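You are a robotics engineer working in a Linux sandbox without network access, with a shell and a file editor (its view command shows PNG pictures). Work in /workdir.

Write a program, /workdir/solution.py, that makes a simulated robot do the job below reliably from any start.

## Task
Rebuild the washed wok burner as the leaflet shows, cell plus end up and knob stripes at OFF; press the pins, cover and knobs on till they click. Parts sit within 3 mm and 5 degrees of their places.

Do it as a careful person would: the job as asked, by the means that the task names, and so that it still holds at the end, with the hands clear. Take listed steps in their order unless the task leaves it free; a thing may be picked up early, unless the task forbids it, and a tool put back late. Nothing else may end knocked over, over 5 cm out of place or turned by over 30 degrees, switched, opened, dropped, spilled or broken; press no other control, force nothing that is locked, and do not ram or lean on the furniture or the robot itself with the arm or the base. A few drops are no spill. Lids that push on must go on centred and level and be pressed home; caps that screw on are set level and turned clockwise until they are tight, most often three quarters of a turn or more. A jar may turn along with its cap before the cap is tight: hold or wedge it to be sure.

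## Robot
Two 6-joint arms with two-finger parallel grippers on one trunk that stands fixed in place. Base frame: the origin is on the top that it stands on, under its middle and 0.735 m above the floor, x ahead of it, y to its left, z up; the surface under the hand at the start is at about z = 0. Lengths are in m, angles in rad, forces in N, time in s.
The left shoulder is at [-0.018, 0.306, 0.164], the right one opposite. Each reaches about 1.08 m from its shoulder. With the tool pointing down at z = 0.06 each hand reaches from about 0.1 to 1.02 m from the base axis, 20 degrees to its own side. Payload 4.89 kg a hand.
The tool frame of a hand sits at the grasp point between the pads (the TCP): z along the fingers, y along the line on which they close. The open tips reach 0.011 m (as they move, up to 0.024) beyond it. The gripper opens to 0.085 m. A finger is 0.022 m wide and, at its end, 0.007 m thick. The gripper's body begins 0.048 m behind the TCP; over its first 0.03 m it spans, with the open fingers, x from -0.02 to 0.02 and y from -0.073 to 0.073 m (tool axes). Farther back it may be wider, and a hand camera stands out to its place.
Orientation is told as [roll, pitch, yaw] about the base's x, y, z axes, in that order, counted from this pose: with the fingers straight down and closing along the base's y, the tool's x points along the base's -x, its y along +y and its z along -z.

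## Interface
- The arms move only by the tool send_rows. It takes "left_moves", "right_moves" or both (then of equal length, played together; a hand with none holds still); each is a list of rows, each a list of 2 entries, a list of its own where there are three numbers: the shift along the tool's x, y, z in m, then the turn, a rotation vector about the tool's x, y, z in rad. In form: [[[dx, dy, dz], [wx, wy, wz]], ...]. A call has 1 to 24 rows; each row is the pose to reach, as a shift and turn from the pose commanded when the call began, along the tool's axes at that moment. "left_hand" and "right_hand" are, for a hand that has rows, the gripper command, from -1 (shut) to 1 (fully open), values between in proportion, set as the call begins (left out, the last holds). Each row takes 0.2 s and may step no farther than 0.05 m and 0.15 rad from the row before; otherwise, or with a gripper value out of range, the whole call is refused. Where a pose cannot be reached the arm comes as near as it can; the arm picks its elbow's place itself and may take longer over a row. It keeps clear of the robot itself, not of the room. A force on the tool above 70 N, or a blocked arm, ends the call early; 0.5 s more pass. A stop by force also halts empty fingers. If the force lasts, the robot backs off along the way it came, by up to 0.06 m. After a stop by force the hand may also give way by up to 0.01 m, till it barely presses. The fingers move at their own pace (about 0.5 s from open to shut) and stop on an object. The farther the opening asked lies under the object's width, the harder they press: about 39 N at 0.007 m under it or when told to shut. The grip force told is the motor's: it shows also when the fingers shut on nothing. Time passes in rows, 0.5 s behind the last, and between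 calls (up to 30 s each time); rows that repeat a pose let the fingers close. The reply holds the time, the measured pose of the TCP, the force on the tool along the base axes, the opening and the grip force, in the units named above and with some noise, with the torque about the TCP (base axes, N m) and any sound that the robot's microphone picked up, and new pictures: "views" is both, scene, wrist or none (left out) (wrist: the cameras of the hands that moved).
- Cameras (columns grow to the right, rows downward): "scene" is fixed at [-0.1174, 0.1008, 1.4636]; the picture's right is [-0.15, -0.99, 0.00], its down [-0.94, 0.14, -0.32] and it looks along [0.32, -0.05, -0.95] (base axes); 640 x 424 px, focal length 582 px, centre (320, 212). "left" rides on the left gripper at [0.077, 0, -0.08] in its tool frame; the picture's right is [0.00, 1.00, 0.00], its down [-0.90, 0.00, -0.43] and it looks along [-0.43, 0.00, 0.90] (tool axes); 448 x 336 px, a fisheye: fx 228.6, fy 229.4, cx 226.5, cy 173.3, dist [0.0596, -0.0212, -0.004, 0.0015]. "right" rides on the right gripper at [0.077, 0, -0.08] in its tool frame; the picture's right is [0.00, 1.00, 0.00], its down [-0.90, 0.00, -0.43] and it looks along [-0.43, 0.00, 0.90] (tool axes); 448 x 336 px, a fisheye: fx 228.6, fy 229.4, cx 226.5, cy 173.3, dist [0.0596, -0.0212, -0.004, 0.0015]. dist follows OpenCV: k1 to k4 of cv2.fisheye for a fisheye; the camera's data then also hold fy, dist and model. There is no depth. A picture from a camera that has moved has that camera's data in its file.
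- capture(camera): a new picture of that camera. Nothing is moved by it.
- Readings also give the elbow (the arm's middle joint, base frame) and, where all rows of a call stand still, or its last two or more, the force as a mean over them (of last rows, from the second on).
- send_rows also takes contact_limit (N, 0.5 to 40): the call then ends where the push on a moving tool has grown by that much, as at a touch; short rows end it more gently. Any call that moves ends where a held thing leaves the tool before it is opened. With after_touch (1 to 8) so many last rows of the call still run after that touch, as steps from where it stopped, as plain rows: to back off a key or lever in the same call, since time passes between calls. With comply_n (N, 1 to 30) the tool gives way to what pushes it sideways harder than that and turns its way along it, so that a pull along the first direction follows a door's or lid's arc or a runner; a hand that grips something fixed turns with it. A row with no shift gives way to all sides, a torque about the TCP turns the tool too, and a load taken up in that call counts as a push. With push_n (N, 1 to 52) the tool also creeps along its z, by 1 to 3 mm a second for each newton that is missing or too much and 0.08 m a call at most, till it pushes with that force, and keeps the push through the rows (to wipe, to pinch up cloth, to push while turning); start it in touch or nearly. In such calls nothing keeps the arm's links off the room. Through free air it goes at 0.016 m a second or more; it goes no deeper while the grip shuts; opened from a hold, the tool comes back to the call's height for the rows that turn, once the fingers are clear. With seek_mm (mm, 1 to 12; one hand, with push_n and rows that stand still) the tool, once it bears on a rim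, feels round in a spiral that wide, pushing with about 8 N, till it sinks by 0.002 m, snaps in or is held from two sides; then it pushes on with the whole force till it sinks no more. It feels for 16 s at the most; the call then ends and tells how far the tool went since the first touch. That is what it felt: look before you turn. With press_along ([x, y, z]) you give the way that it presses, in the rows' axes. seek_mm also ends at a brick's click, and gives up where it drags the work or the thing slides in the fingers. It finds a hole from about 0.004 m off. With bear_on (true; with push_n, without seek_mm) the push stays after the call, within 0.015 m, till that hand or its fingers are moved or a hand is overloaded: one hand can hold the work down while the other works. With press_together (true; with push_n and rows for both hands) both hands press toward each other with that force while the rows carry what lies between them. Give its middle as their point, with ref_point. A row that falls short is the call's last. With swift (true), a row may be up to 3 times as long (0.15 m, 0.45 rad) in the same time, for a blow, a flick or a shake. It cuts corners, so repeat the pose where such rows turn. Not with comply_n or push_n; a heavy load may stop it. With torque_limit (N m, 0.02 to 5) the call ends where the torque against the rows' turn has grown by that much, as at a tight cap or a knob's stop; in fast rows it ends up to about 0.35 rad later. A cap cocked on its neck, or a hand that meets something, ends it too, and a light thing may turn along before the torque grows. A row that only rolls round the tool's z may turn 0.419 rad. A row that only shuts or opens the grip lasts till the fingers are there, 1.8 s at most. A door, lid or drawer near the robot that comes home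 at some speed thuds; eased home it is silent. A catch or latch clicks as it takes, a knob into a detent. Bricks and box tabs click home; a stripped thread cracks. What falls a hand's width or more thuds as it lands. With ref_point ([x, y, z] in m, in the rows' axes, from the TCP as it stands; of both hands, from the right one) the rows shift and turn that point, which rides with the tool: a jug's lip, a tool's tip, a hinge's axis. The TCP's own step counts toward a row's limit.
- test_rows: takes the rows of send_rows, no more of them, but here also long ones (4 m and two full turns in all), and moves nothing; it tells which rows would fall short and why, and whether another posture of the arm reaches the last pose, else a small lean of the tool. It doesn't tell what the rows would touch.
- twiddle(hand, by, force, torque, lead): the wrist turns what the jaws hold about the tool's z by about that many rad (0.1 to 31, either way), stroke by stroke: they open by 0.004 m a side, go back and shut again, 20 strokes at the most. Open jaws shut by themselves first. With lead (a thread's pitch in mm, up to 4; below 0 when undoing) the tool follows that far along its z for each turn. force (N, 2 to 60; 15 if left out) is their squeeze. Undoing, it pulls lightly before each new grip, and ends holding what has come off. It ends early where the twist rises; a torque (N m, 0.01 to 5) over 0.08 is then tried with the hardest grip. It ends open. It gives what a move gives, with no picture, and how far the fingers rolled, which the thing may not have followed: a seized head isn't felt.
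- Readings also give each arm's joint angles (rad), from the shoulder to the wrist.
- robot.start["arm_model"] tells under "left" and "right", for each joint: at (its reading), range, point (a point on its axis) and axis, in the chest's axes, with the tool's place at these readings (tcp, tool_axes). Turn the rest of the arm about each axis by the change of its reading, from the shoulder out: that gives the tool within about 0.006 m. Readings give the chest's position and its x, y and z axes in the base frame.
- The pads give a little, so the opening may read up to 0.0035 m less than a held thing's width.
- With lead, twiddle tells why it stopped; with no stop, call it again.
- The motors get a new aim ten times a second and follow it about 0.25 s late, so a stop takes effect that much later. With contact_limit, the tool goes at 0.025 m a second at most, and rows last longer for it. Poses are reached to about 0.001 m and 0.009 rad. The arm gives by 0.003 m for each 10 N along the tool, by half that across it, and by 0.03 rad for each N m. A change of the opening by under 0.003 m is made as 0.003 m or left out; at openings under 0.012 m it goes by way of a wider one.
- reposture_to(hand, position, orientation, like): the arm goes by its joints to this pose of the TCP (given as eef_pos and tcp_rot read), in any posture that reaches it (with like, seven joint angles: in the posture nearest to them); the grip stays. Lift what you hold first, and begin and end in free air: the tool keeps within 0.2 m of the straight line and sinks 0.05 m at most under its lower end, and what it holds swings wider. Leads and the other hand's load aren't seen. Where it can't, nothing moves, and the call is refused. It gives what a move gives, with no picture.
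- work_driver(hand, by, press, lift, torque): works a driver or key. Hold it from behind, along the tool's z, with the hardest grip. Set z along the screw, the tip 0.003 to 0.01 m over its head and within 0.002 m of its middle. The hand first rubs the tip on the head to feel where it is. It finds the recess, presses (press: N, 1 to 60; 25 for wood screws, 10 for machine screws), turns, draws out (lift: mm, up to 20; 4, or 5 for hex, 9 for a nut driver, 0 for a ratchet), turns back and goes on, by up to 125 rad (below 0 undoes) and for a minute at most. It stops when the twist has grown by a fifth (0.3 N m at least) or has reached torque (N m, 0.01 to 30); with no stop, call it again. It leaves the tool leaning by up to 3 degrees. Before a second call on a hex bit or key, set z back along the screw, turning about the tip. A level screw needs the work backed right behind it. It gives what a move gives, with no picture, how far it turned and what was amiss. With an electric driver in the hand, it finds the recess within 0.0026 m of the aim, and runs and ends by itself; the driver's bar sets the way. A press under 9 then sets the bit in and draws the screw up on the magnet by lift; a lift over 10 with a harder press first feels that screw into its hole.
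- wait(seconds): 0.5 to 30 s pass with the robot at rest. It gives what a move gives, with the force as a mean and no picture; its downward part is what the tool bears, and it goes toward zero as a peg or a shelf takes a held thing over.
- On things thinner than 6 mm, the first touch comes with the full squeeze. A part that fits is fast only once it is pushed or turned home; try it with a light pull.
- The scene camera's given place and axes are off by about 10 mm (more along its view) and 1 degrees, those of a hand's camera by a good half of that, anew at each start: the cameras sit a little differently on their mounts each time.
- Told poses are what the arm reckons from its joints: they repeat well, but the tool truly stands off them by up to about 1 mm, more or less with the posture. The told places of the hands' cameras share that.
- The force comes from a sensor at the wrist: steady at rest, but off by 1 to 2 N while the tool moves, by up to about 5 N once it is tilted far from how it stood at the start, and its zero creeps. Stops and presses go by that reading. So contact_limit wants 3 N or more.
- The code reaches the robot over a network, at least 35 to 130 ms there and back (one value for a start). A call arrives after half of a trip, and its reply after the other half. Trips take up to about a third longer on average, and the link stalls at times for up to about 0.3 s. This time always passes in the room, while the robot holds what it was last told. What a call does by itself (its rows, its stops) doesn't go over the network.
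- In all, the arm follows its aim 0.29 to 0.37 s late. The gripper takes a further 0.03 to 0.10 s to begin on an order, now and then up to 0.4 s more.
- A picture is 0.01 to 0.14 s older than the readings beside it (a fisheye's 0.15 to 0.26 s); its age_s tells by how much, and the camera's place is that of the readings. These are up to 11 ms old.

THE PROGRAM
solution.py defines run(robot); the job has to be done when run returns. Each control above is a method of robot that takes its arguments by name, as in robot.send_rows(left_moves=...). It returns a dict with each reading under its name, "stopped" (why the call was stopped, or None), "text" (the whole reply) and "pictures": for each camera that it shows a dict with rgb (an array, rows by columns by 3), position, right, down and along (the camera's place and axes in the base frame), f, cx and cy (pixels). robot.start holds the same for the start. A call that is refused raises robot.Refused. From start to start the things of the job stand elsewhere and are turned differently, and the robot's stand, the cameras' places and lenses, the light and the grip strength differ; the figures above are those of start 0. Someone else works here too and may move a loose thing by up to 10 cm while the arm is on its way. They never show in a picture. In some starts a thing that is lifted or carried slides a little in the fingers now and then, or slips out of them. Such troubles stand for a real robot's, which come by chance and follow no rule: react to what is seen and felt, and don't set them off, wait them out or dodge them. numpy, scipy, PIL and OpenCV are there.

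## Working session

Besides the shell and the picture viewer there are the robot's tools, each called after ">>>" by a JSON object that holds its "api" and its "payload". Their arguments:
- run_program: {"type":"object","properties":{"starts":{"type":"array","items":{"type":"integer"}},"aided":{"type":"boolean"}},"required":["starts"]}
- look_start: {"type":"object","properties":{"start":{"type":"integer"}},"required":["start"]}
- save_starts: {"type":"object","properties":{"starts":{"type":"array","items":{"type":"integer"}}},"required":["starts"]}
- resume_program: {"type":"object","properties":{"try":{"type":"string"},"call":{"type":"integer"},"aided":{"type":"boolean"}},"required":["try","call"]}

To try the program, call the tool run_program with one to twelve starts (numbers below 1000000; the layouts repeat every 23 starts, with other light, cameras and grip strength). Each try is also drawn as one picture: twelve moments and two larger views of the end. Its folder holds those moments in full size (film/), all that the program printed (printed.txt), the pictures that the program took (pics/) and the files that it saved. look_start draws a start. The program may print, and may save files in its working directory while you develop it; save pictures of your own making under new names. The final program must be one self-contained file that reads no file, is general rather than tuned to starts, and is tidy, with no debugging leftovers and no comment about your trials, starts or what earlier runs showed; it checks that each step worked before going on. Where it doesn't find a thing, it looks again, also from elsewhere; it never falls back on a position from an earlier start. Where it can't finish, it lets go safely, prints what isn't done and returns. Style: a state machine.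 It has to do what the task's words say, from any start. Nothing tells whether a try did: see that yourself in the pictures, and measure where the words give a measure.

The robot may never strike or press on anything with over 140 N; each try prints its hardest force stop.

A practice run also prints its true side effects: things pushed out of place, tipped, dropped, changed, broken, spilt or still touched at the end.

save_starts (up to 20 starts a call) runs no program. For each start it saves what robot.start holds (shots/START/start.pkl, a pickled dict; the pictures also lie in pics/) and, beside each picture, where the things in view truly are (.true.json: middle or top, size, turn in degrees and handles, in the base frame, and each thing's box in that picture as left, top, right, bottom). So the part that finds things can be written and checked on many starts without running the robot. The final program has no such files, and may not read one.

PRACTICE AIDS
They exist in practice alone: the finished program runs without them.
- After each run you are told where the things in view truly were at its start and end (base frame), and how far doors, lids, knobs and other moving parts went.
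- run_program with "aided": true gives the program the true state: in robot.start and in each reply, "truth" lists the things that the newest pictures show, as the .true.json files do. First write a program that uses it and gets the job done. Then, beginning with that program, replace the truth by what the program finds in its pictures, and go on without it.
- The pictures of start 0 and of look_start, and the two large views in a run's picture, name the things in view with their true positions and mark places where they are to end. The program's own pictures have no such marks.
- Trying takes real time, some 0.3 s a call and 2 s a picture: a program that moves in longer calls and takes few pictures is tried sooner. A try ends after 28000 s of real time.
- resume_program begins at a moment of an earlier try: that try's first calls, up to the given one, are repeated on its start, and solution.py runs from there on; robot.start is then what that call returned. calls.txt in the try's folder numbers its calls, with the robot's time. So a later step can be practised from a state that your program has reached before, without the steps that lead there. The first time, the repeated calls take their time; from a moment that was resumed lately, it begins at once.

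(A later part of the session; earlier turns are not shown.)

```bash
cd /workdir; cat src/h_worker.py src/i_job.py; cat dev/hooks.py dev/ev.py dev/lib.py dev/aid_pin.py dev/build.py
```

```text
# ---------------------------------------------------------------- going about the table

class Worker:
    """Moves the hands among the things that are known, and looks for those that aren't."""

    def __init__(self, robot):
        self.robot, self.arms = robot, Arms(robot)
        self.scene = Scene(self.robot_balls())
        self.views = [self.view(hand, robot.start) for hand in HANDS]
        self.held = None

    def robot_balls(self, hand=None, q=None):
        """The whole robot, with one arm at other joint angles if they are given."""
        arms = self.arms
        joints = {hand: q, OTHER[hand]: PARKED} if hand else {side: arms.joints(side) for side in HANDS}
        return np.vstack([TRUNK_BALLS] + [
            body_balls(side, joints[side], np.vstack([PALM_BALLS, finger_balls(arms.width(side))])) for side in HANDS])

    def view(self, hand, reply):
        dump(self, hand, reply)  # dev
        return View(reply['pictures'][hand], hand, self.scene.mounts, self.robot_balls())

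    def snap(self, hand):
        self.views.append(self.view(hand, self.robot.capture(camera=hand)))
        return self.views[-1]

    def obstacles(self):
        """The known things, and room for those that may not have been seen."""
        scene = self.scene
        solids = scene.things(self.held) + [box((-2000, -2000, 0), (2000, 2000, 110 if scene.case is None else 62))]
        if scene.leaflet is None:
            solids.append(box((scene.far / MM - 130, -2000, 0), (2000, 2000, 280)))
        return solids

    def lifted(self, hand, pose, tool_balls):
        """Joint angles that hold the tool as far over a pose as it takes to clear the things."""
        things, found = Solids(self.obstacles()), None
        for height in np.arange(0, 0.2, 0.01):
            above = shift(z=height) @ pose
            q = joints_for(hand, above)
            if q is not None:
                found = q
            if q is None or things.gap(placed(above, tool_balls)) > TRAVEL_GAP:
                break
        return found

    def path(self, hand, pose, width=None):
        arms = self.arms
        tool_balls = np.vstack([arms.tool_balls(hand), finger_balls(width or arms.width(hand))])
        gaps = arms.gauge(hand, Solids(self.obstacles() + self.scene.walls()), tool_balls)
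        leave, arrive = (self.lifted(hand, end, tool_balls) for end in (arms.pose(hand), pose))
        if arrive is None:
            return None
        route = arms.route(hand, arms.joints(hand) if leave is None else leave, arrive, gaps)
        return route and [arms.joints(hand), *route, joints_for(hand, pose)]

    def travel(self, hand, pose, width=None, rest=2):
        """Takes a hand to a pose, over the things and with the other arm out of the way."""
        self.park(OTHER[hand])
        self.go(hand, self.path(hand, pose, width), width=width, rest=rest)

    def go(self, hand, path, **options):
        if not path:
            raise Trouble(f'the {hand} arm finds no clear way')
        stopped = self.arms.follow(hand, path, **options)
        if stopped:
            raise Trouble(f'the {hand} arm was stopped on its way: {stopped}')

    def park(self, hand):
        if not self.arms.parked(hand):
            path = self.path(hand, tool_pose(hand, PARKED))
            if not path and not self.arms.parked(OTHER[hand]):
                self.go(OTHER[hand], self.path(OTHER[hand], tool_pose(OTHER[hand], PARKED)), rest=0)
                path = self.path(hand, tool_pose(hand, PARKED))
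            self.go(hand, path, rest=0)

    def look(self, points, near, hands=HANDS, slope=0.0, yaws=(0, TURN), least=0.0):
        """Takes the picture that tells most about the points for the time that it costs."""
        arms, random = self.arms, self.arms.random
        curiosity = Curiosity(points, near, self.views, Solids(self.scene.things(self.held)), slope)
        unknown = curiosity.left() ** 3 + 1e-9
        solids = Solids(self.obstacles() + self.scene.walls())
        gauges = {hand: arms.gauge(hand, solids, arms.tool_balls(hand, OPEN), PARKED) for hand in hands}
        options = []
        for _ in range(1500):
            hand, target = random.choice(hands), points[random.choice(len(points), p=unknown / unknown.sum())]
            pose = viewpoint(target, random.uniform(*yaws), random.uniform(slope / 2 - 0.15, slope + 0.35),
                             near * random.uniform(0.75, 1.1))
            q = joints_for(hand, pose)
            if q is not None and np.all(np.array(gauges[hand](q)) > (0.012, 0.005)):
                gain = curiosity.gain(pose @ CAMERA, self.robot_balls(hand, q))
                time = 5 + seconds(arms.pose(hand), pose) + np.abs(q - arms.joints(hand))[5] + 5 * arms.parked(hand)
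                options.append((gain / time * (gain > least), hand, pose))
                if len(options) == 70:
                    break
        for worth, hand, pose in sorted(options, key=lambda option: -option[0])[:3]:
            if worth > 0:
                self.park(OTHER[hand])
                path = self.path(hand, pose, OPEN)
                if path:
                    self.go(hand, path, width=OPEN)
                    trace('look', hand, pose[:3, 3].round(2), round(worth, 2), round(curiosity.left().sum(), 1))  # dev
                    return self.snap(hand)
        return None

    def table_points(self, area):
        """Points just over the table, the mat and the deck where a part could be."""
        scene = self.scene
        (near, far), (right, left) = np.clip(area, *np.transpose(scene.area)[:, :, None])
        points = flat_grid(np.arange(near + 0.015, far, 0.03), np.arange(right + 0.015, left, 0.03), 0.02).reshape(-1, 3)
        points[Solids(moved(scene.case, CASE.solids)).distance(points) < 0, 2] += DECK * MM
        free = Solids(scene.fixtures()).distance(points) > 0
        for foot, radius in ((BASE, 0.09), (BASE * [1, -1, 1], 0.09), (np.zeros(3), 0.06)):
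            free &= norm((points - foot)[:, :2]) > radius
        return points[free]

    def calibrate(self, hand):
        """Looks at the case from several sides until it and the camera's mount are known."""
        scene = self.scene
        for attempt in range(9):
            rings = [scene.case] if scene.case is not None else scene.burner_spots(self.views)[:1]
            centre, reach = (rings[0], 0.14) if rings and attempt % 6 < 4 else (shift(0.35), 0.3)
            yaw = 1.1 * (attempt % 3 - 1)
            self.look(carry(centre, nearby(reach, reach / 3) + 0.105 * UP), 0.32, (hand,), yaws=(yaw - 0.25, yaw + 0.25))
            if attempt >= 2 and (scene.find_case if scene.case is None else scene.calibrate)(hand, self.views):
                return
        raise Trouble('the case was not found')

    def sweep(self, hand):
        """Looks over the half of the table that is on this hand's side."""
        scene = self.scene
        for _ in range(12):
            scene.find_walls(self.views)
            middle = scene.case[1, 3]
            side = (middle, scene.left) if hand == 'left' else (scene.right, middle)
            if not self.look(self.table_points((scene.area[0], side)), 0.33, (hand,), slope=0.3, least=22):
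                return

    def examine(self, points, count, least):
        """Takes close, slanting pictures of the points while they still tell enough."""
        for _ in range(count):
            if not self.look(points, 0.21, slope=0.55, least=least):
                return


# ---------------------------------------------------------------- the state machine

MOST_SETBACKS = 8


class Job(Worker):
    """Each state is a method that does one step, checks it and returns the next state."""

    def __init__(self, robot):
        super().__init__(robot)
        self.part = self.seat = self.plan = self.target = None
        self.clicked = False
        self.setbacks = 0

    def work(self):
        state = self.survey
        while state:
            trace('--', state.__name__, round(self.arms.reply['t'], 1))  # dev
            try:
                state = state()
            except Trouble as trouble:
                print(f'Trouble with the {self.part.kind.name if self.part else "survey"}: {trouble}')
                self.setbacks += 1
                state = self.recover if self.part and self.setbacks <= MOST_SETBACKS else self.give_up

    def survey(self):
        scene = self.scene
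        self.calibrate('left')
        self.sweep('left')
        scene.find_leaflet(self.views)
        self.calibrate('right')
        self.sweep('right')
        for hand in HANDS:
            scene.calibrate(hand, self.views)
        scene.find_mat(self.views)
        scene.find_parts(self.views)
        trace('coarse done')  # dev
        points = [part.middle for part in scene.parts if part.pose is not None and part.kind.model.size < 0.05] * 4
        if scene.mat is not None:
            points += list(self.table_points(square(carry(scene.mat, MAT.middle), 0.25)))
        self.examine(np.array(points), 14, 10)
        for part in scene.parts:
            part.pose = None
        scene.find_mat(self.views)
        scene.find_parts(self.views)
        after_survey(self)  # dev
        return self.choose

    def choose(self):
        parts = self.scene.parts
        part = next((part for part in parts if part.seat is None), None)
        if part is None:
            return self.finish
        if part is not self.part:
            self.part, self.setbacks = part, 0
            print('Next:', part.kind.name)
        self.seat = next(seat for seat in part.kind.seats if not any(seat is other.seat for other in parts))
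        return self.search if part.pose is None else self.reach

    def search(self):
        """Looks for the part around where it went missing, then over the whole table."""
        scene, part = self.scene, self.part
        self.views = []
        areas = [] if part.last is None else [square(part.last, 0.13), square(part.last, 0.25)]
        for area in areas + [scene.area] * 3:
            self.examine(self.table_points(area), 3 if area is not scene.area else 8, 4)
            scene.find_parts(self.views, area, (0.004, DECK * MM))
            if part.pose is not None:
                return self.reach
        self.setbacks = MOST_SETBACKS
        raise Trouble('it was not found')

    def lose(self, point):
        self.part.pose, self.part.last = None, point
        self.held, self.arms.load[self.plan.hand] = None, np.zeros((0, 4))

    def reach(self):
        """Brings a hand over the part and makes sure that it is still there."""
        scene, part = self.scene, self.part
        model = part.kind.model
        self.plan = plan = Planner(self.arms, scene, part).best(scene.case @ self.seat, min(self.setbacks, 3))
        if plan is None:
            raise Trouble('no grip was found')
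        trace('hold', *between(DOWN, plan.hold), plan.opening)  # dev
        self.travel(plan.hand, shift(z=HOVER) @ part.pose @ plan.hold, plan.opening)
        views, hiders = [self.snap(plan.hand)], Solids(scene.things(part))
        slack = [0.004, 0.004, 1e-6, 1e-6, 1e-6, 1e-6 if part.kind.round else 0.05]
        pose = fit(model, part.pose, views, slack, hiders, (4, 3, 2, 1.5))
        score = match(model, pose, views, hiders)
        trace('hover', ((pose - part.pose)[:3, 3] / MM).round(1), score)  # dev
        note(self, model, pose)  # dev
        if score < (0.2 if model is PIN else 0.4):
            self.lose(part.middle)
            raise Trouble('it is no longer where it was')
        part.pose = pose
        return self.take

    def move(self, pose, step, **options):
        stopped = self.arms.line(self.plan.hand, pose, step, **options)
        if stopped:
            raise Trouble(f'the hand was stopped: {stopped}')

    def gripping(self):
        return abs(self.arms.width(self.plan.hand) - self.part.kind.thickness * MM) < 3 * MM

    def take(self):
        """Comes down gently, grips the part and lifts it."""
        arms, part, plan = self.arms, self.part, self.plan
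        hand, pose = plan.hand, part.pose @ plan.hold
        self.move(shift(z=0.03) @ pose, 0.025, rest=0)
        stopped = arms.line(hand, pose, 0.005, contact_limit=8)
        trace('down', stopped, between(arms.pose(hand), pose)[0] / MM, arms.force(hand))  # dev
        self.snap(hand)  # dev
        if not stopped:
            plan.hold = inverse(part.pose) @ arms.pose(hand)
            arms.grip(hand, 0)
            trace('grip', arms.width(hand), arms.force(hand), arms.reply[hand + '_grip_force'])  # dev
        if stopped or not self.gripping():
            arms.grip(hand, plan.opening)
            self.move(shift(z=HOVER) @ pose, 0.015)
            self.lose(part.middle)
            raise Trouble('the fingers did not close on it')
        self.held = part
        points = part.kind.model.edges[:, 0]
        points = carry(inverse(plan.hold), points[::len(points) // 60 + 1])
        arms.load[hand] = np.column_stack([points, np.full(len(points), 2 * MM)])
        self.move(shift(z=HOVER) @ pose, 0.015)
        trace('lift', arms.width(hand), arms.force(hand), arms.reply[hand + '_wrist_torque'], extras(arms.reply))  # dev
        self.snap(hand)  # dev
        return self.bring

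    def aim(self):
        """Measures the case and the held part in one picture, and gives the tool's pose at the seat."""
        arms, scene, part, plan = self.arms, self.scene, self.part, self.plan
        if not self.gripping():
            raise Trouble('it has slipped out')
        model, tool, views = part.kind.model, arms.pose(plan.hand), [self.snap(plan.hand)]
        held = scene.measure_held(part.kind, tool, tool @ inverse(plan.hold), views)
        hiders = Solids(moved(held, model.solids) + [solid for other in scene.parts if other.seat is not None
                                                    for solid in moved(other.pose, other.kind.model.solids)])
        case = fit(CASE, scene.case, views, [0.002, 0.002, 0.0005, 0.002, 0.002, 0.01], hiders, (4, 3, 2, 1.5))
        trace('aim held', ((held - tool @ inverse(plan.hold))[:3, 3] / MM).round(2), between(tool @ inverse(plan.hold), held)[1].round(3),  # dev
              'case', (between(scene.case, case)[0] / MM).round(2), between(scene.case, case)[1].round(4), round(match(CASE, case, views, hiders), 2))  # dev
        note(self, model, held)  # dev
        note(self, CASE, case)  # dev
        plan.hold = inverse(held) @ tool
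        return case @ inverse(scene.case) @ plan.goal @ plan.hold

    def bring(self):
        """Carries the part to just over its seat."""
        part, plan = self.part, self.plan
        entry = part.kind.entry * MM
        self.travel(plan.hand, shift(z=entry + 0.035) @ plan.goal @ plan.hold)
        self.move(shift(z=entry + 0.007) @ self.aim(), 0.025)
        self.target = self.aim()
        return self.insert

    def short(self):
        """How far the hand still is over its pose at the seat."""
        return (self.arms.pose(self.plan.hand) - self.target)[2, 3]

    def push(self, force, rows, **options):
        arms, hand = self.arms, self.plan.hand
        pose = arms.pose(hand)
        arms.send(hand, [pose] * rows, push_n=force, press_along=(-pose[2, :3]).tolist(), **options)
        self.clicked |= 'snap' in arms.reply['text']
        report(self, 'push')  # dev

    def insert(self):
        """Lowers the part till it touches, feels for the way in where it is caught, and presses it home."""
        arms, kind = self.arms, self.part.kind
        self.move(shift(z=(kind.entry + 4) * MM) @ self.target, 0.025, rest=0)
        arms.line(self.plan.hand, shift(z=-0.008) @ self.target, 0.002, contact_limit=5)
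        report(self, 'in')  # dev
        self.clicked = 'snap' in arms.reply['text']
        if self.short() > (0.0045 if kind.press else 0.002):
            self.push(max(kind.press, 10), 3, seek_mm=4)
        if not self.gripping():
            raise Trouble('it has slipped out')
        if self.short() > (0.0045 if kind.press else 0.0025):
            raise Trouble('it did not go in')
        for _ in range(2):
            if kind.press and not self.clicked:
                self.push(kind.press, 8)
        return self.release

    def release(self):
        arms, part, plan = self.arms, self.part, self.plan
        hand = plan.hand
        arms.grip(hand, part.kind.thickness * MM + RELEASE)
        trace('open', arms.width(hand), arms.force(hand), extras(arms.reply))  # dev
        self.held, arms.load[hand] = None, np.zeros((0, 4))
        part.pose, part.seat = plan.goal, self.seat
        self.move(shift(z=0.045) @ arms.pose(hand), 0.015)
        return self.press if part.kind.press and not self.clicked else self.check

    def press(self):
        """Presses on the part's top with the closed fingers."""
        arms, part, hand = self.arms, self.part, self.plan.hand
        top = part.kind.model.edges[:, 0, 2].max()
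        self.target = part.pose @ shift(z=top + fingertip(0)) @ turn(2, heading(inverse(part.pose) @ arms.pose(hand) @ DOWN)) @ DOWN
        self.move(shift(z=0.02) @ self.target, 0.02, **{'width': 0})
        arms.line(hand, shift(z=-0.005) @ self.target, 0.002, contact_limit=5)
        report(self, 'top')  # dev
        for _ in range(2):
            if not self.clicked:
                self.push(34, 8)
        self.move(shift(z=0.02) @ self.target, 0.02)
        return self.check

    def check(self):
        arms, scene, part, hand = self.arms, self.scene, self.part, self.plan.hand
        arms.grip(hand, OPEN)
        views = [self.snap(hand)]
        hiders = Solids(scene.things(part))
        pose = fit(part.kind.model, part.pose, views, [0.001, 0.001, 0.005, 0.01, 0.01, 0.05], hiders, (6, 4, 3, 2, 1.5))
        trace('check', (between(part.pose, pose)[0] / MM).round(2), between(part.pose, pose)[1].round(3), match(part.kind.model, pose, views, hiders))  # dev
        note(self, part.kind.model, pose)  # dev
        return self.choose

    def recover(self):
        """Tries the seat again with a part that is still held, else starts over with it."""
        if self.held:
            arms, hand = self.arms, self.plan.hand
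            arms.grip(hand, 0)
            trace('recover', arms.width(hand), extras(arms.reply))  # dev
            self.snap(hand)  # dev
            if self.gripping():
                self.move(shift(z=0.03) @ arms.pose(hand), 0.01)
                return self.bring
            self.lose(arms.pose(hand)[:3, 3])
        return self.choose

    def finish(self):
        self.views = []  # dev
        self.examine(carry(self.scene.case, nearby(0.14, 0.04) + [-0.04, 0, 0.11]), 4, 3)  # dev
        for hand in HANDS:
            self.park(hand)
        print('All parts are in place.')

    def give_up(self):
        print('Not done:', ', '.join(part.kind.name for part in self.scene.parts if part.seat is None))


def run(robot):
    Job(robot).work()


# ---- development hooks
import pickle, time, re
np.set_printoptions(suppress=True, linewidth=200, precision=4)
SNAPS = []
LOG = open('trace.txt', 'w')
_print = print
def print(*a, **k):
    _print(*a, file=LOG, flush=True)
    if str(a[0]).startswith(('Not', 'All', 'Trouble')): _print(' '.join(map(str, a))[:150])
STATE = ['']
def trace(*a):
    if a[0] == '--': STATE[0] = a[1]
    if a[0] == 'coarse done': STATE[0] = 'close'
    print('   ', *[round(float(x), 4) if isinstance(x, (float, np.floating)) else x for x in a], flush=True)
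def dump(w, hand, reply):
    SNAPS.append(dict(hand=hand, pic={**reply['pictures'][hand], 'rgb': cv2.imencode('.png', reply['pictures'][hand]['rgb'])[1]}, pose=w.arms.pose(hand), t=w.arms.reply['t'],
                      q={k: w.arms.joints(k) for k in HANDS}, w={k: w.arms.width(k) for k in HANDS}, notes=[], truth=reply.get('truth'), state=STATE[0], mounts=dict(w.scene.mounts),
                      case=w.scene.case, mat=w.scene.mat, leaflet=w.scene.leaflet, walls=(w.scene.right, w.scene.left, w.scene.far),
                      parts=[(p.pose, p.seat) for p in w.scene.parts], held=getattr(w, 'held', None) and w.scene.parts.index(w.held)))
    print(f'    [snap {len(SNAPS) - 1} {hand}]')
def note(w, model, pose):
    SNAPS[-1]['notes'].append((next(k for k, v in globals().items() if v is model and k.isupper()), pose))
def extras(reply):
    t = reply['text']; s = str(reply['stopped'])
    if 'force on the tool changed' in s: s = 'TOUCH'
    return s + ' | ' + ' '.join(l for l in t.split('\n') if not re.match(r'\s*(left_|right_|chest|t:|head pan|truth|.* joints allow|.*force on the tool changed)', l))[:300]
def report(w, what):
    a, h = w.arms, w.plan.hand
    trace(what, ((a.pose(h) - w.target)[:3, 3] / MM).round(2), a.force(h), a.width(h), extras(a.reply))
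def after_survey(w):
    s = w.scene
    print('case', s.case[:3, 3], heading(s.case), 'walls', s.right, s.left, s.far, 'cpu', time.process_time())
    for p in s.parts: print('  ', p.kind.name, None if p.pose is None else ((p.middle / MM).round(1), round(tilt(p.pose), 2)))
    if 'STOP_AFTER_SURVEY' in globals(): raise SystemExit
_run = run
def run(robot):
    try:
        _run(robot)
    except SystemExit:
        pass
    finally:
        print('cpu', time.process_time())
        pickle.dump(SNAPS, open('shots.pkl', 'wb'))
exec(open('/workdir/dev/lib.py').read())
np.set_printoptions(suppress=True, linewidth=200, precision=3)
VERB='-v' in sys.argv
def trace(*a):
    if VERB: print('   ',*a)
def truth(s):
    out={}
    for f in glob.glob(f'/workdir/shots/{s%23}/pics/*.true.json'):
        for t in json.load(open(f))['things']: out[t['name'],tuple(np.round(t['centre'],3))]=t
    return list(out.values())
def true_mat(s):
    A=sorted([t for t in truth(s) if 'arm' in t['name']],key=lambda t:t['centre'][1]); c=np.mean([t['centre'] for t in A],0)
    d=np.subtract(A[-1]['centre'],A[0]['centre']); return shift(c[0],c[1])@turn(2,math.atan2(-d[0],d[1]))
def survey_views(run):
    S=Scene(TRUNK_BALLS); V,_=load_views(run,S.mounts)
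    V=[v for v in V if (v.info['state'] in ('','survey','close') if 'state' in v.info else not any(p[0] is not None for p in v.info.get('parts',[])))]
    return S,V
def prepared(run):
    S,V=survey_views(run); f=f'/workdir/runs/{run}/prep.pkl'
    if not os.path.exists(f):
        assert S.find_case('left',[v for v in V if v.hand=='left'][:4]) or S.find_case('left',V)
        for h in HANDS: S.calibrate(h,V)
        S.find_walls(V); S.find_leaflet(V)
        pickle.dump((S.case,dict(S.mounts),S.leaflet,S.right,S.left,S.far),open(f,'wb'))
    S.case,m,S.leaflet,S.right,S.left,S.far=pickle.load(open(f,'rb')); S.mounts.update(m)
    return S,V
def start_of(run): return int(run.split('start')[1])
RUNS=[a for a in sys.argv[1:] if 'start' in a] or [os.path.basename(os.path.dirname(f)) for f in sorted(glob.glob('/workdir/runs/012_*/shots.pkl')) if '011_start93' not in f and '011_start104' not in f]
def pmap(fn,runs=None):
    import multiprocessing as mp
    cv2.setNumThreads(1)
    with mp.Pool(2) as P:
        for r in P.imap(fn,runs or RUNS): print(r,flush=True)
class FakeRobot:
    class Refused(Exception): pass
    def __init__(s,q,w=None):
        s.start={'t':0,'text':'','stopped':None}
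        for h in HANDS:
            T=tool_pose(h,q[h]); s.start[h+'_eef_pos']=T[:3,3]; s.start[h+'_tcp_rot']=Rotation.from_matrix((T@inverse(DOWN))[:3,:3]).as_euler('xyz')
            s.start[h+'_joint angles']=np.insert(q[h],2,0); s.start[h+'_width']=w[h] if w else 0.085
def snaps(run): return pickle.load(open(f'/workdir/runs/{run}/shots.pkl','rb'))
def scene_at(s,S=None):
    S=S or Scene(TRUNK_BALLS); S.mounts.update(s['mounts']); S.case,S.mat,S.leaflet=s['case'],s['mat'],s['leaflet']; S.right,S.left,S.far=s['walls']
    for p,(pose,seat) in zip(S.parts,s['parts']): p.pose,p.seat=pose,seat
    return S
def things_of(s):
    t=s.get('truth') or []
    return t['things'] if isinstance(t,dict) else t
def all_truth(run):
    """truth at the survey, from every picture"""
    out=[]
    for t in [t for s in snaps(run) if s.get('state') in ('','survey','close') for t in things_of(s)][::-1]+truth(start_of(run)):
        if not any(u['name']==t['name'] and (norm(np.subtract(u['centre'],t['centre']))<0.02 or t['name'].split()[-1] not in ('arm','knob','bezel')) for u in out): out.append(t)
    return out
KEY={'drip pan':'pan','white spark pin':'white','copper flame sensor':'copper','burner head':'head','flame ring':'ring','centre burner':'centre','support arm':'arm','cell':'red','cell cover':'cover','bezel':'bezel','knob':'knob'}
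def true_scene(run):
    """scene with parts at their true places (upright); copper from the run's own findings"""
    S,V=prepared(run); T=all_truth(run); S.mat=true_mat(start_of(run)); used=[]
    for p in S.parts:
        for t in T:
            if KEY[p.kind.name] in t['name'] and not any(t is u for u in used):
                used.append(t); p.pose=shift(*t['centre'])@turn(2,math.radians(t['yaw']+(90 if p.kind.model is KNOB else 0)))@shift(*-p.kind.model.middle); p.true=t; break
    return S,V
import pickle, glob, time, sys, os, json
for _f in sorted(glob.glob('/workdir/src/[a-y]_*.py')): exec(compile(open(_f).read(), _f, 'exec'))
def rot_of(rpy):
    T=np.eye(4); T[:3,:3]=Rotation.from_euler('xyz', rpy).as_matrix(); return T@DOWN
def all_balls(q, w):
    return np.vstack([body_balls(h, q[h], np.vstack([PALM_BALLS, finger_balls(w[h])])) for h in HANDS]+[TRUNK_BALLS])
def load_views(run, mounts=None):
    mounts = mounts or {h: np.eye(4) for h in HANDS}; out=[]
    if os.path.exists(f'/workdir/runs/{run}/shots.pkl'):
        for s in pickle.load(open(f'/workdir/runs/{run}/shots.pkl','rb')):
            if s['pic']['rgb'].ndim<3: s['pic']['rgb']=cv2.imdecode(s['pic']['rgb'],1)
            v=View(s['pic'], s['hand'], mounts, all_balls(s['q'], s['w'])); v.raw=s['pic']['rgb']; v.info=s; out.append(v)
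    else:
        for f in sorted(glob.glob(f'/workdir/runs/{run}/shot_*.pkl')):
            s=pickle.load(open(f,'rb')); T=shift(*s['pose'][0]); T[:3,:3]=s['pose'][1]
            q=joints_for(s['hand'],T); tb=np.vstack([PALM_BALLS, finger_balls(0.085)])
            B=placed(T,tb)
            v=View(s['pic'], s['hand'], mounts, B); v.raw=s['pic']['rgb']; v.info=s; out.append(v)
    return out, mounts
def draw(view, things, sc=2, mask=False, crop=None, hiders=None, gam=0.75):
    im=cv2.resize(np.ascontiguousarray(view.raw[:,:,::-1]),None,fx=sc,fy=sc,interpolation=cv2.INTER_CUBIC)
    im=(255*(im/255.)**gam).astype(np.uint8)
    if mask:
        m=cv2.resize((view.robot_depth()<5).astype(np.uint8),im.shape[1::-1],interpolation=cv2.INTER_NEAREST)
        cv2.drawContours(im,cv2.findContours(m,cv2.RETR_LIST,cv2.CHAIN_APPROX_NONE)[0],-1,(0,0,255),1)
    for model,pose in things:
        _,px,_,_,c=view.outline(model,pose,hiders)
        for (u,v),k in zip((px+.5)*sc-.5,c): cv2.circle(im,(int(round(u*4)),int(round(v*4))),3 if sc<4 else 5,(0,255,0) if k else (255,0,255),-1,cv2.LINE_AA,2)
    if crop is not None:
        c=(view.project(np.array(crop[0]))+.5)*sc; im=cv2.getRectSubPix(im,(crop[1],crop[1]),(float(c[0]),float(c[1])))
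    return cv2.rotate(im,cv2.ROTATE_180)
def sheet(ims, cols, out='/workdir/pics/a.png'):
    ims=list(ims)
    while len(ims)%cols: ims.append(np.zeros_like(ims[0]))
    cv2.imwrite(out,np.vstack([np.hstack(ims[i:i+cols]) for i in range(0,len(ims),cols)]))
def fit_shape(build, prm, free, pose, views, slack, hiders=None, rounds=(3,2,2,1.5,1.5)):
    prm=dict(prm)
    for reach in rounds:
        m=build(prm); pose=fit(m,pose,views,slack,hiders,(reach,))
        D=[]
        for k in free:
            p2=dict(prm); p2[k]+=1e-4; e=build(p2).edges
            D.append((e[:,0]-m.edges[:,0])/1e-4 if e.shape==m.edges.shape else (m.edges[:,0]-build({**prm,k:prm[k]-1e-4}).edges[:,0])/1e-4)
        from scipy.spatial import cKDTree
        tree=cKDTree(m.edges[:,0]); A=[];b=[];w=[]
        for v in views:
            P,px,n,sl,c=v.outline(m,pose,hiders)
            if len(P)<6: continue
            idx=tree.query(carry(inverse(pose),P))[1]; miss,st=v.nearest_edges(px,n,reach); pull=np.einsum('nij,nj->ni',sl,n)
            A.append(np.column_stack([(pull*(d[idx]@pose[:3,:3].T)).sum(1) for d in D]+[pull[:,0]*MM,pull[:,1]*MM])); b.append(miss); w.append(ramp(st,.005,.05))
        A=np.vstack(A);b=np.hstack(b);w=np.hstack(w);x=np.zeros(A.shape[1])
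        for wd in (.6,.4,.3):
            t=w/(1+((b-A@x)/(wd*reach))**2); H=A.T*t@A+np.eye(len(x))*.3; x=np.linalg.solve(H,A.T@(t*b))
        for k,d in zip(free,x): prm[k]+=d
    sd=np.sqrt(np.diag(np.linalg.inv(H)))*.4
    print({k:f'{prm[k]:.2f}±{s:.2f}' for k,s in zip(free,sd)}, (pose[:3,3]/MM).round(1), 'tilt',round(tilt(pose),3),'match',round(match(build(prm),pose,views,hiders),2))
    return prm,pose
_find_parts = Scene.find_parts
def find_parts(self, *a, **k):
    pin = self.parts[1]; was = pin.pose
    _find_parts(self, *a, **k)
    if was is None and pin.seat is None:
        for s in SNAPS[::-1]:
            things = s['truth'] or []
            things = things['things'] if isinstance(things, dict) else things
            t = [t for t in things if 'white' in t['name']]
            if t:
                c = np.array(t[0]['centre']); trace('aid pin', c, t[0]['tilt'], None if pin.pose is None else pin.middle)
                pin.pose = shift(*(c - [0, 0, 0.0215])) if t[0]['tilt'] < 5 else pin.pose
                break
Scene.find_parts = find_parts
import glob, sys, re
src=''.join(open(f).read() for f in sorted(glob.glob('/workdir/src/[a-y]_*.py')))
if '--final' in sys.argv:
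    src=''.join(l for l in src.splitlines(True) if not l.rstrip().endswith('# dev'))
else:
    src+=open('/workdir/dev/hooks.py').read()
    for a in sys.argv[1:]:
        src+='\n'+(open(a).read() if a.endswith('.py') else a)+'\n'
compile(src,'solution.py','exec')
open('/workdir/solution.py','w').write(src); print(len(src.splitlines()),'lines')
```

View /workdir/start0/pics/000_scene.png

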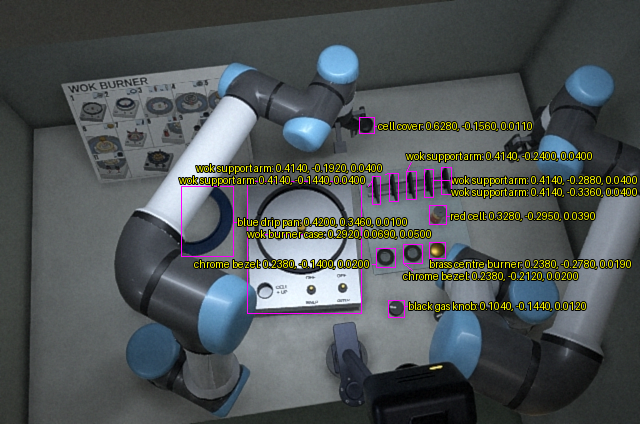

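```bash
cd /workdir; ls runs | tr '\n' ' '; ls runs/012_start6; cat dev/log.sh; sh dev/log.sh 012_start6 170 | head -120
```

```text
002_start1 004_start0 005_start0 006_start1 007_start4 008_start1 009_start2 009_start22 009_start3 009_start5 010_start2 010_start5 011_start100 011_start101 011_start102 011_start103 011_start104 011_start105 011_start92 011_start93 011_start95 011_start96 011_start98 011_start99 012_start0 012_start1 012_start10 012_start11 012_start12 012_start13 012_start3 012_start4 012_start6 012_start7 012_start8 012_start9 calls.txt
film
film.png
pics
prep.pkl
printed.txt
shots.pkl
solution.py
trace.txt
#!/bin/bash
cut -c1-${2:-210} /workdir/runs/$1/trace.txt
    [snap 0 left]
    [snap 1 right]
    -- survey 0.0
    look left [0.51 0.15 0.25] 2.71 30.7
    [snap 2 left]
    look left [0.3  0.12 0.3 ] 3.32 29.0
    [snap 3 left]
    look left [ 0.41 -0.08  0.26] 0.85 12.0
    [snap 4 left]
    calibrate left 0.8362 [0.3327 0.064 ] -0.0704
    look left [0.44 0.3  0.18] 14.24 257.5
    [snap 5 left]
    look left [0.28 0.57 0.23] 14.03 380.1
    [snap 6 left]
    look left [0.53 0.56 0.25] 11.28 306.0
    [snap 7 left]
    look left [0.   0.18 0.22] 6.9 250.1
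    [snap 8 left]
    look left [0.08 0.62 0.2 ] 6.75 209.8
    [snap 9 left]
    look left [0.54 0.53 0.21] 3.21 166.3
    [snap 10 left]
    look right [0.17 0.23 0.28] 0.09 4.6
    [snap 11 right]
    look right [ 0.22 -0.08  0.26] 0.22 3.1
    [snap 12 right]
    look right [0.46 0.05 0.28] 0.04 1.5
    [snap 13 right]
    calibrate right 0.7824 [0.3319 0.0628] -0.071
    look right [ 0.3  -0.39  0.18] 12.76 374.4
    [snap 14 right]
    look right [ 0.57 -0.29  0.19] 9.4 282.4
    [snap 15 right]
    look right [ 0.19 -0.19  0.23] 6.18 229.4
    [snap 16 right]
    look right [ 0.17 -0.53  0.19] 4.93 177.0
    [snap 17 right]
    look right [ 0.5  -0.48  0.19] 3.88 140.0
    [snap 18 right]
    calibrate left 0.8109 [0.333  0.0635] -0.0692
    calibrate right 0.7888 [0.3321 0.063 ] -0.0698
    mat 0.903 0.6182 [ 0.3686 -0.2415] -0.0355
    mat 0.2036 0.1118 [ 0.2198 -0.2383] 3.1093
    mat 0.1804 0.1445 [ 0.2707 -0.1577] 1.5393
    mat 0.1205 0.0934 [ 0.2995 -0.3355] -1.5974
    flame ring 0.94 [225. 493.   8.] 0.0 TAKEN
    drip pan 0.79 [428. 350.  10.] 0.0 TAKEN
    centre burner 0.78 [ 270. -219.   18.] 0.0 TAKEN
    cell 0.72 [ 281. -294.   38.] 0.0 TAKEN
    copper flame sensor 0.64 [519.  56.  22.] 0.0 TAKEN
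    copper flame sensor 0.27 [ 273. -178.   41.] 0.52 
    centre burner 0.26 [244. 520.  10.] 0.0 
    centre burner 0.25 [195. 481.  10.] 0.0 
    centre burner 0.23 [194. 497.  10.] 0.0 
    centre burner 0.22 [252. 507.  17.] 0.41 
    copper flame sensor 0.19 [ 285. -145.   24.] 1.51 
    flame ring 0.16 [ 294. -209.   16.] 0.0 
    flame ring 0.16 [169. 559.   8.] 0.0 
    flame ring 0.16 [ 265. -179.   16.] 0.0 
    cell cover 0.83 [ 514. -396.   10.] 0.0 TAKEN
    knob 0.75 [ 192. -276.   18.] 0.06 TAKEN
    support arm 0.75 [ 372. -145.   40.] 0.0 TAKEN
    knob 0.73 [ 272. -454.   12.] 0.0 TAKEN
    burner head 0.73 [173. 288.  22.] 0.0 TAKEN
    burner head 0.73 [174. 289.  22.] 0.0 
    bezel 0.7 [ 196. -135.   19.] 0.0 TAKEN
    support arm 0.67 [ 370. -193.   40.] 0.0 TAKEN
    support arm 0.66 [ 370. -193.   40.] 0.0 
    support arm 0.66 [ 368. -241.   40.] 0.0 TAKEN
    support arm 0.66 [ 368. -241.   40.] 0.0 
    bezel 0.66 [ 194. -208.   19.] 0.0 TAKEN
    bezel 0.65 [ 194. -208.   19.] 0.0 
    support arm 0.64 [ 367. -290.   40.] 0.0 TAKEN
    support arm 0.64 [ 367. -290.   40.] 0.0 
    support arm 0.63 [ 366. -338.   40.] 0.0 TAKEN
    cell cover 0.54 [ 195. -207.   16.] 0.12 
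    cell cover 0.51 [ 195. -274.   21.] 0.05 
    cell cover 0.46 [ 197. -135.   20.] 0.33 
    support arm 0.42 [ -14. -513.   16.] 0.94 
    bezel 0.39 [ 513. -395.   11.] 0.11 
    bezel 0.38 [ 196. -280.   13.] 0.0 
    burner head 0.37 [228. 493.  22.] 0.0 
    support arm 0.36 [399. 750.  16.] 0.79 
    burner head 0.35 [226. 490.  22.] 0.0 
    bezel 0.35 [ 271. -226.   13.] 0.0 
    bezel 0.34 [ 269. -460.    9.] 0.14 
    bezel 0.33 [227. 487.   5.] 0.0 
    support arm 0.33 [  5. 369.  18.] 0.93 
    support arm 0.29 [ 196. -621.   13.] 0.99 
    support arm 0.28 [ 193. -618.   13.] 1.1 
    cell cover 0.25 [ 271. -459.   10.] 0.0 
    knob 0.22 [ 512. -395.   12.] 0.0 
    burner head 0.2 [410. 337.  22.] 0.0 
    knob 0.09 [ 193. -211.   16.] 0.51 
    knob 0.06 [ 198. -140.   13.] 0.09 
    knob -0.1 [ 130. -418.   21.] 0.25 
    white spark pin 0.42 [151. -77.  21.] 0.0 
    white spark pin 0.37 [-19.  63.  21.] 0.0 
    white spark pin 0.35 [ 280. -224.   15.] 1.71 
    white spark pin 0.33 [287. -72.  22.] 0.0 
    white spark pin 0.29 [287. -72.  22.] 0.0 
    white spark pin 0.27 [ 273. -178.   41.] 0.52 
    white spark pin 0.19 [ 285. -145.   24.] 1.51 
    aid pin [ 0.518 -0.155  0.022] 0 None
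    coarse done
    look right [ 0.37 -0.15  0.13] 6.52 268.5
    [snap 19 right]
    look right [ 0.18 -0.15  0.12] 6.0 233.7
    [snap 20 right]
    look right [ 0.39 -0.34  0.11] 4.29 205.6
    [snap 21 right]
    look right [ 0.17 -0.27  0.1 ] 3.07 180.6
    [snap 22 right]
    look right [ 0.44 -0.19  0.14] 1.75 159.6
    [snap 23 right]
    look right [ 0.52 -0.08  0.15] 2.78 148.2
    [snap 24 right]
    look right [ 0.11 -0.07  0.15] 0.96 136.4
    [snap 25 right]
    mat 0.9106 0.5835 [ 0.368  -0.2415] -0.0344
```

```bash
cd /workdir; grep -H "Trouble" runs/012_*/trace.txt | cut -c10-170; cat dev/t_slide.py; export OMP_NUM_THREADS=1; python3 dev/t_slide.py 2>&1 | tail -40
```

```text
start0/trace.txt:Trouble with the burner head: the right arm was stopped on its way: out of reach
start0/trace.txt:Trouble with the burner head: the right arm was stopped on its way: out of reach
start0/trace.txt:Trouble with the burner head: the right arm was stopped on its way: out of reach
start0/trace.txt:Trouble with the burner head: the right arm was stopped on its way: out of reach
start0/trace.txt:Trouble with the burner head: the right arm was stopped on its way: out of reach
start0/trace.txt:Trouble with the burner head: the right arm was stopped on its way: out of reach
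start0/trace.txt:Trouble with the burner head: the right arm was stopped on its way: out of reach
start0/trace.txt:Trouble with the burner head: the right arm was stopped on its way: out of reach
start0/trace.txt:Trouble with the burner head: the right arm was stopped on its way: out of reach
start1/trace.txt:Trouble with the cell cover: it did not go in
start1/trace.txt:Trouble with the cell cover: it did not go in
start1/trace.txt:Trouble with the cell cover: it did not go in
start1/trace.txt:Trouble with the cell cover: the hand was stopped: out of reach
start1/trace.txt:Trouble with the cell cover: the hand was stopped: out of reach
start1/trace.txt:Trouble with the cell cover: the hand was stopped: out of reach
start1/trace.txt:Trouble with the cell cover: the hand was stopped: out of reach
start1/trace.txt:Trouble with the cell cover: the hand was stopped: out of reach
start1/trace.txt:Trouble with the cell cover: the hand was stopped: out of reach
start10/trace.txt:Trouble with the survey: the left arm was stopped on its way: stopped in row 17 (left hand): the arm was blocked (upper arm on something outsid
start12/trace.txt:Trouble with the copper flame sensor: it is no longer where it was
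start12/trace.txt:Trouble with the burner head: the right arm was stopped on its way: out of reach
start12/trace.txt:Trouble with the burner head: the right arm was stopped on its way: out of reach
start12/trace.txt:Trouble with the burner head: the right arm was stopped on its way: out of reach
start12/trace.txt:Trouble with the burner head: the right arm was stopped on its way: out of reach
start12/trace.txt:Trouble with the burner head: the right arm was stopped on its way: out of reach
start12/trace.txt:Trouble with the burner head: the right arm was stopped on its way: out of reach
start12/trace.txt:Trouble with the burner head: the right arm was stopped on its way: out of reach
start12/trace.txt:Trouble with the burner head: the right arm was stopped on its way: out of reach
start12/trace.txt:Trouble with the burner head: the right arm was stopped on its way: out of reach
start13/trace.txt:Trouble with the flame ring: the fingers did not close on it
start13/trace.txt:Trouble with the centre burner: the hand was stopped: stopped in row 5 (left hand): the held thing left the tool; the commanded pose is now the
start13/trace.txt:Trouble with the support arm: it is no longer where it was
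start3/trace.txt:Trouble with the drip pan: it is no longer where it was
start3/trace.txt:Trouble with the centre burner: the hand was stopped: stopped in row 5 (left hand): the held thing left the tool; the commanded pose is now the 
start3/trace.txt:Trouble with the support arm: the hand was stopped: stopped in row 5 (right hand): the held thing left the tool; the commanded pose is now the m
start3/trace.txt:Trouble with the support arm: no grip was found
start3/trace.txt:Trouble with the support arm: no grip was found
start3/trace.txt:Trouble with the support arm: no grip was found
start3/trace.txt:Trouble with the support arm: no grip was found
start3/trace.txt:Trouble with the support arm: no grip was found
start3/trace.txt:Trouble with the support arm: no grip was found
start3/trace.txt:Trouble with the support arm: no grip was found
start3/trace.txt:Trouble with the support arm: no grip was found
start3/trace.txt:Trouble with the support arm: no grip was found
start4/trace.txt:Trouble with the support arm: it did not go in
start4/trace.txt:Trouble with the support arm: it did not go in
start4/trace.txt:Trouble with the support arm: it did not go in
start4/trace.txt:Trouble with the support arm: it did not go in
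start4/trace.txt:Trouble with the support arm: it did not go in
start4/trace.txt:Trouble with the support arm: it did not go in
start4/trace.txt:Trouble with the support arm: it did not go in
start4/trace.txt:Trouble with the support arm: it did not go in
start4/trace.txt:Trouble with the support arm: it did not go in
start6/trace.txt:Trouble with the drip pan: the fingers did not close on it
start6/trace.txt:Trouble with the white spark pin: it did not go in
exec(open('/workdir/dev/ev.py').read())
NAMES={'drip pan':'pan','white spark pin':'white','copper flame sensor':'copper','burner head':'head','flame ring':'ring','centre burner':'centre','support arm':'arm','cell':'red','cell cover':'cover','bezel':'bezel','knob':'knob'}
KN=[k for k in KINDS for _ in k.seats]
for run in RUNS:
    S=snaps(run); cur=None; seq=[]
    def flush():
        if len(seq)>1:
            d=np.array([x[1] for x in seq]); tl=[x[2] for x in seq]
            if np.abs(d-d[0]).max()>1.9 or max(tl)-min(tl)>1: print(run,KN[cur].name,[(x[0],x[1].round(1).tolist(),x[2],x[3]) for x in seq])
    for i,s in enumerate(S):
        if s['held']!=cur: flush(); cur=s['held']; seq=[]
        if cur is None or cur is False: continue
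        T=[t for t in things_of(s) if NAMES[KN[cur].name] in t['name'] and norm(t['centre']-s['pose'][:3,3])<0.12]
        if T:
            t=min(T,key=lambda t:norm(t['centre']-s['pose'][:3,3])); seq.append((i,carry(inverse(s['pose']),t['centre'])/MM,t['tilt'],s['state'][:3]))
    flush()
print([t for t in truth(0) if 'pin' in t['name']])
012_start1 flame ring [(58, [-4.4, -43.5, 24.9], 0, 'tak'), (59, [-3.9, -43.5, 24.4], 0, 'bri'), (60, [-4.0, -43.0, 24.8], 2, 'bri')]
012_start13 drip pan [(31, [-1.8, -73.9, 19.9], 0, 'tak'), (32, [-0.9, -73.5, 27.2], 2, 'bri'), (33, [-0.5, -73.4, 27.4], 0, 'bri')]
012_start13 centre burner [(72, [0.3, -0.5, 20.6], 0, 'tak'), (73, [0.2, 0.4, 20.3], 2, 'bri'), (74, [0.8, 0.1, 20.5], 1, 'bri')]
012_start13 support arm [(84, [16.2, -0.1, 27.9], 0, 'tak'), (85, [16.8, 0.1, 29.3], 3, 'bri'), (86, [16.4, -0.5, 29.1], 3, 'bri')]
012_start13 knob [(155, [-18.4, 76.2, 69.8], 0, 'bri'), (156, [-20.6, 75.3, 44.3], 0, 'bri')]
012_start3 flame ring [(60, [-9.7, -42.2, 29.9], 12, 'tak'), (61, [-10.5, -42.4, 27.7], 12, 'bri'), (62, [-10.4, -42.3, 27.7], 2, 'bri')]
012_start4 support arm [(88, [17.0, -0.1, 26.8], 0, 'tak'), (89, [16.3, -0.0, 27.6], 1, 'bri'), (90, [16.1, -0.2, 26.9], 0, 'bri'), (91, [16.1, -0.6, 27.6], 25, 'rec'), (92, [16.1, 0.1, 27.3], 23, 'bri'), (93, [16.4, -0.3, 27.0], 23, 'bri'), (94, [16.2, -0.2, 26.6], 24, 'rec'), (95, [16.0, -0.3, 26.7], 23, 'bri'), (96, [15.9, -0.4, 27.0], 23, 'bri'), (97, [15.8, -0.5, 27.1], 22, 'rec'), (98, [16.3, -0.1, 27.1], 22, 'bri'), (99, [16.2, -0.2, 27.6], 22, 'bri'), (100, [14.6, 0.0, 30.8], 7, 'rec'), (101, [14.2, 0.1, 30.6], 7, 'bri'), (102, [14.0, -0.2, 30.9], 7, 'bri'), (103, [14.2, -0.6, 31.1], 5, 'rec'), (104, [13.6, -0.8, 30.4], 5, 'bri'), (105, [14.2, -0.4, 30.9], 5, 'bri'), (106, [13.8,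 -0.1, 30.7], 5, 'rec'), (107, [14.2, -0.1, 30.8], 4, 'bri'), (108, [14.2, -0.6, 31.0], 4, 'bri'), (109, [13.7, 0.2, 31.8], 4, 'rec'), (110, [13.7, -0.9, 31.5], 3, 'bri'), (111, [13.6, -0.6, 31.0], 3, 'bri'), (112, [13.8, -0.2, 31.1], 2, 'rec'), (113, [13.2, -1.1, 31.1], 2, 'bri'), (114, [13.6, -0.6, 31.4], 2, 'bri')]
012_start6 white spark pin [(39, [0.8, 0.4, 24.8], 1, 'tak'), (40, [1.9, 0.1, 24.8], 0, 'bri'), (41, [1.2, 0.7, 24.9], 19, 'bri'), (42, [0.7, -0.1, 22.8], 22, 'rec'), (43, [1.7, 0.1, 23.1], 21, 'bri'), (44, [1.4, 0.6, 22.9], 2, 'bri')]
012_start6 support arm [(72, [17.8, -0.8, 27.9], 0, 'tak'), (73, [17.1, -0.2, 27.9], 0, 'bri'), (74, [17.4, -0.8, 28.3], 9, 'bri')]
012_start6 knob [(126, [-0.7, 0.2, 20.6], 0, 'tak'), (127, [-0.3, -0.1, 19.8], 1, 'bri'), (128, [-0.4, -0.3, 20.3], 2, 'bri')]
012_start6 knob [(132, [-0.7, -0.3, 21.1], 1, 'tak'), (133, [62.0, 18.3, 88.7], 0, 'bri'), (134, [68.0, 18.0, 60.5], 0, 'bri')]
012_start7 knob [(127, [-21.8, 77.1, 69.7], 0, 'bri'), (128, [-25.5, 75.1, 50.1], 0, 'bri')]
012_start8 centre burner [(62, [1.2, 1.1, 20.8], 1, 'tak'), (63, [0.8, 0.6, 20.6], 1, 'bri'), (64, [1.0, 0.9, 20.5], 25, 'bri')]
012_start8 support arm [(86, [17.3, 0.1, 27.1], 0, 'tak'), (87, [18.3, -0.0, 27.7], 0, 'bri'), (88, [19.1, 0.3, 27.4], 4, 'bri')]
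012_start8 support arm [(92, [17.1, -0.4, 27.7], 0, 'tak'), (93, [17.2, 0.9, 26.8], 0, 'bri'), (94, [16.5, 0.4, 26.7], 18, 'bri')]
012_start8 knob [(129, [48.5, -67.5, 64.7], 0, 'bri'), (130, [42.3, -66.6, 37.7], 0, 'bri')]
012_start9 knob [(133, [21.2, -77.5, 70.3], 0, 'bri'), (134, [9.5, -77.1, 44.3], 0, 'bri')]
[{'name': 'white spark pin', 'centre': [0.186, -0.42, 0.022], 'size': [0.012, 0.012, 0.043], 'yaw': -110.0, 'tilt': 0, 'foot_top_z': [0.0, 0.043], 'box': [3, -21, 33, 9]}]
```

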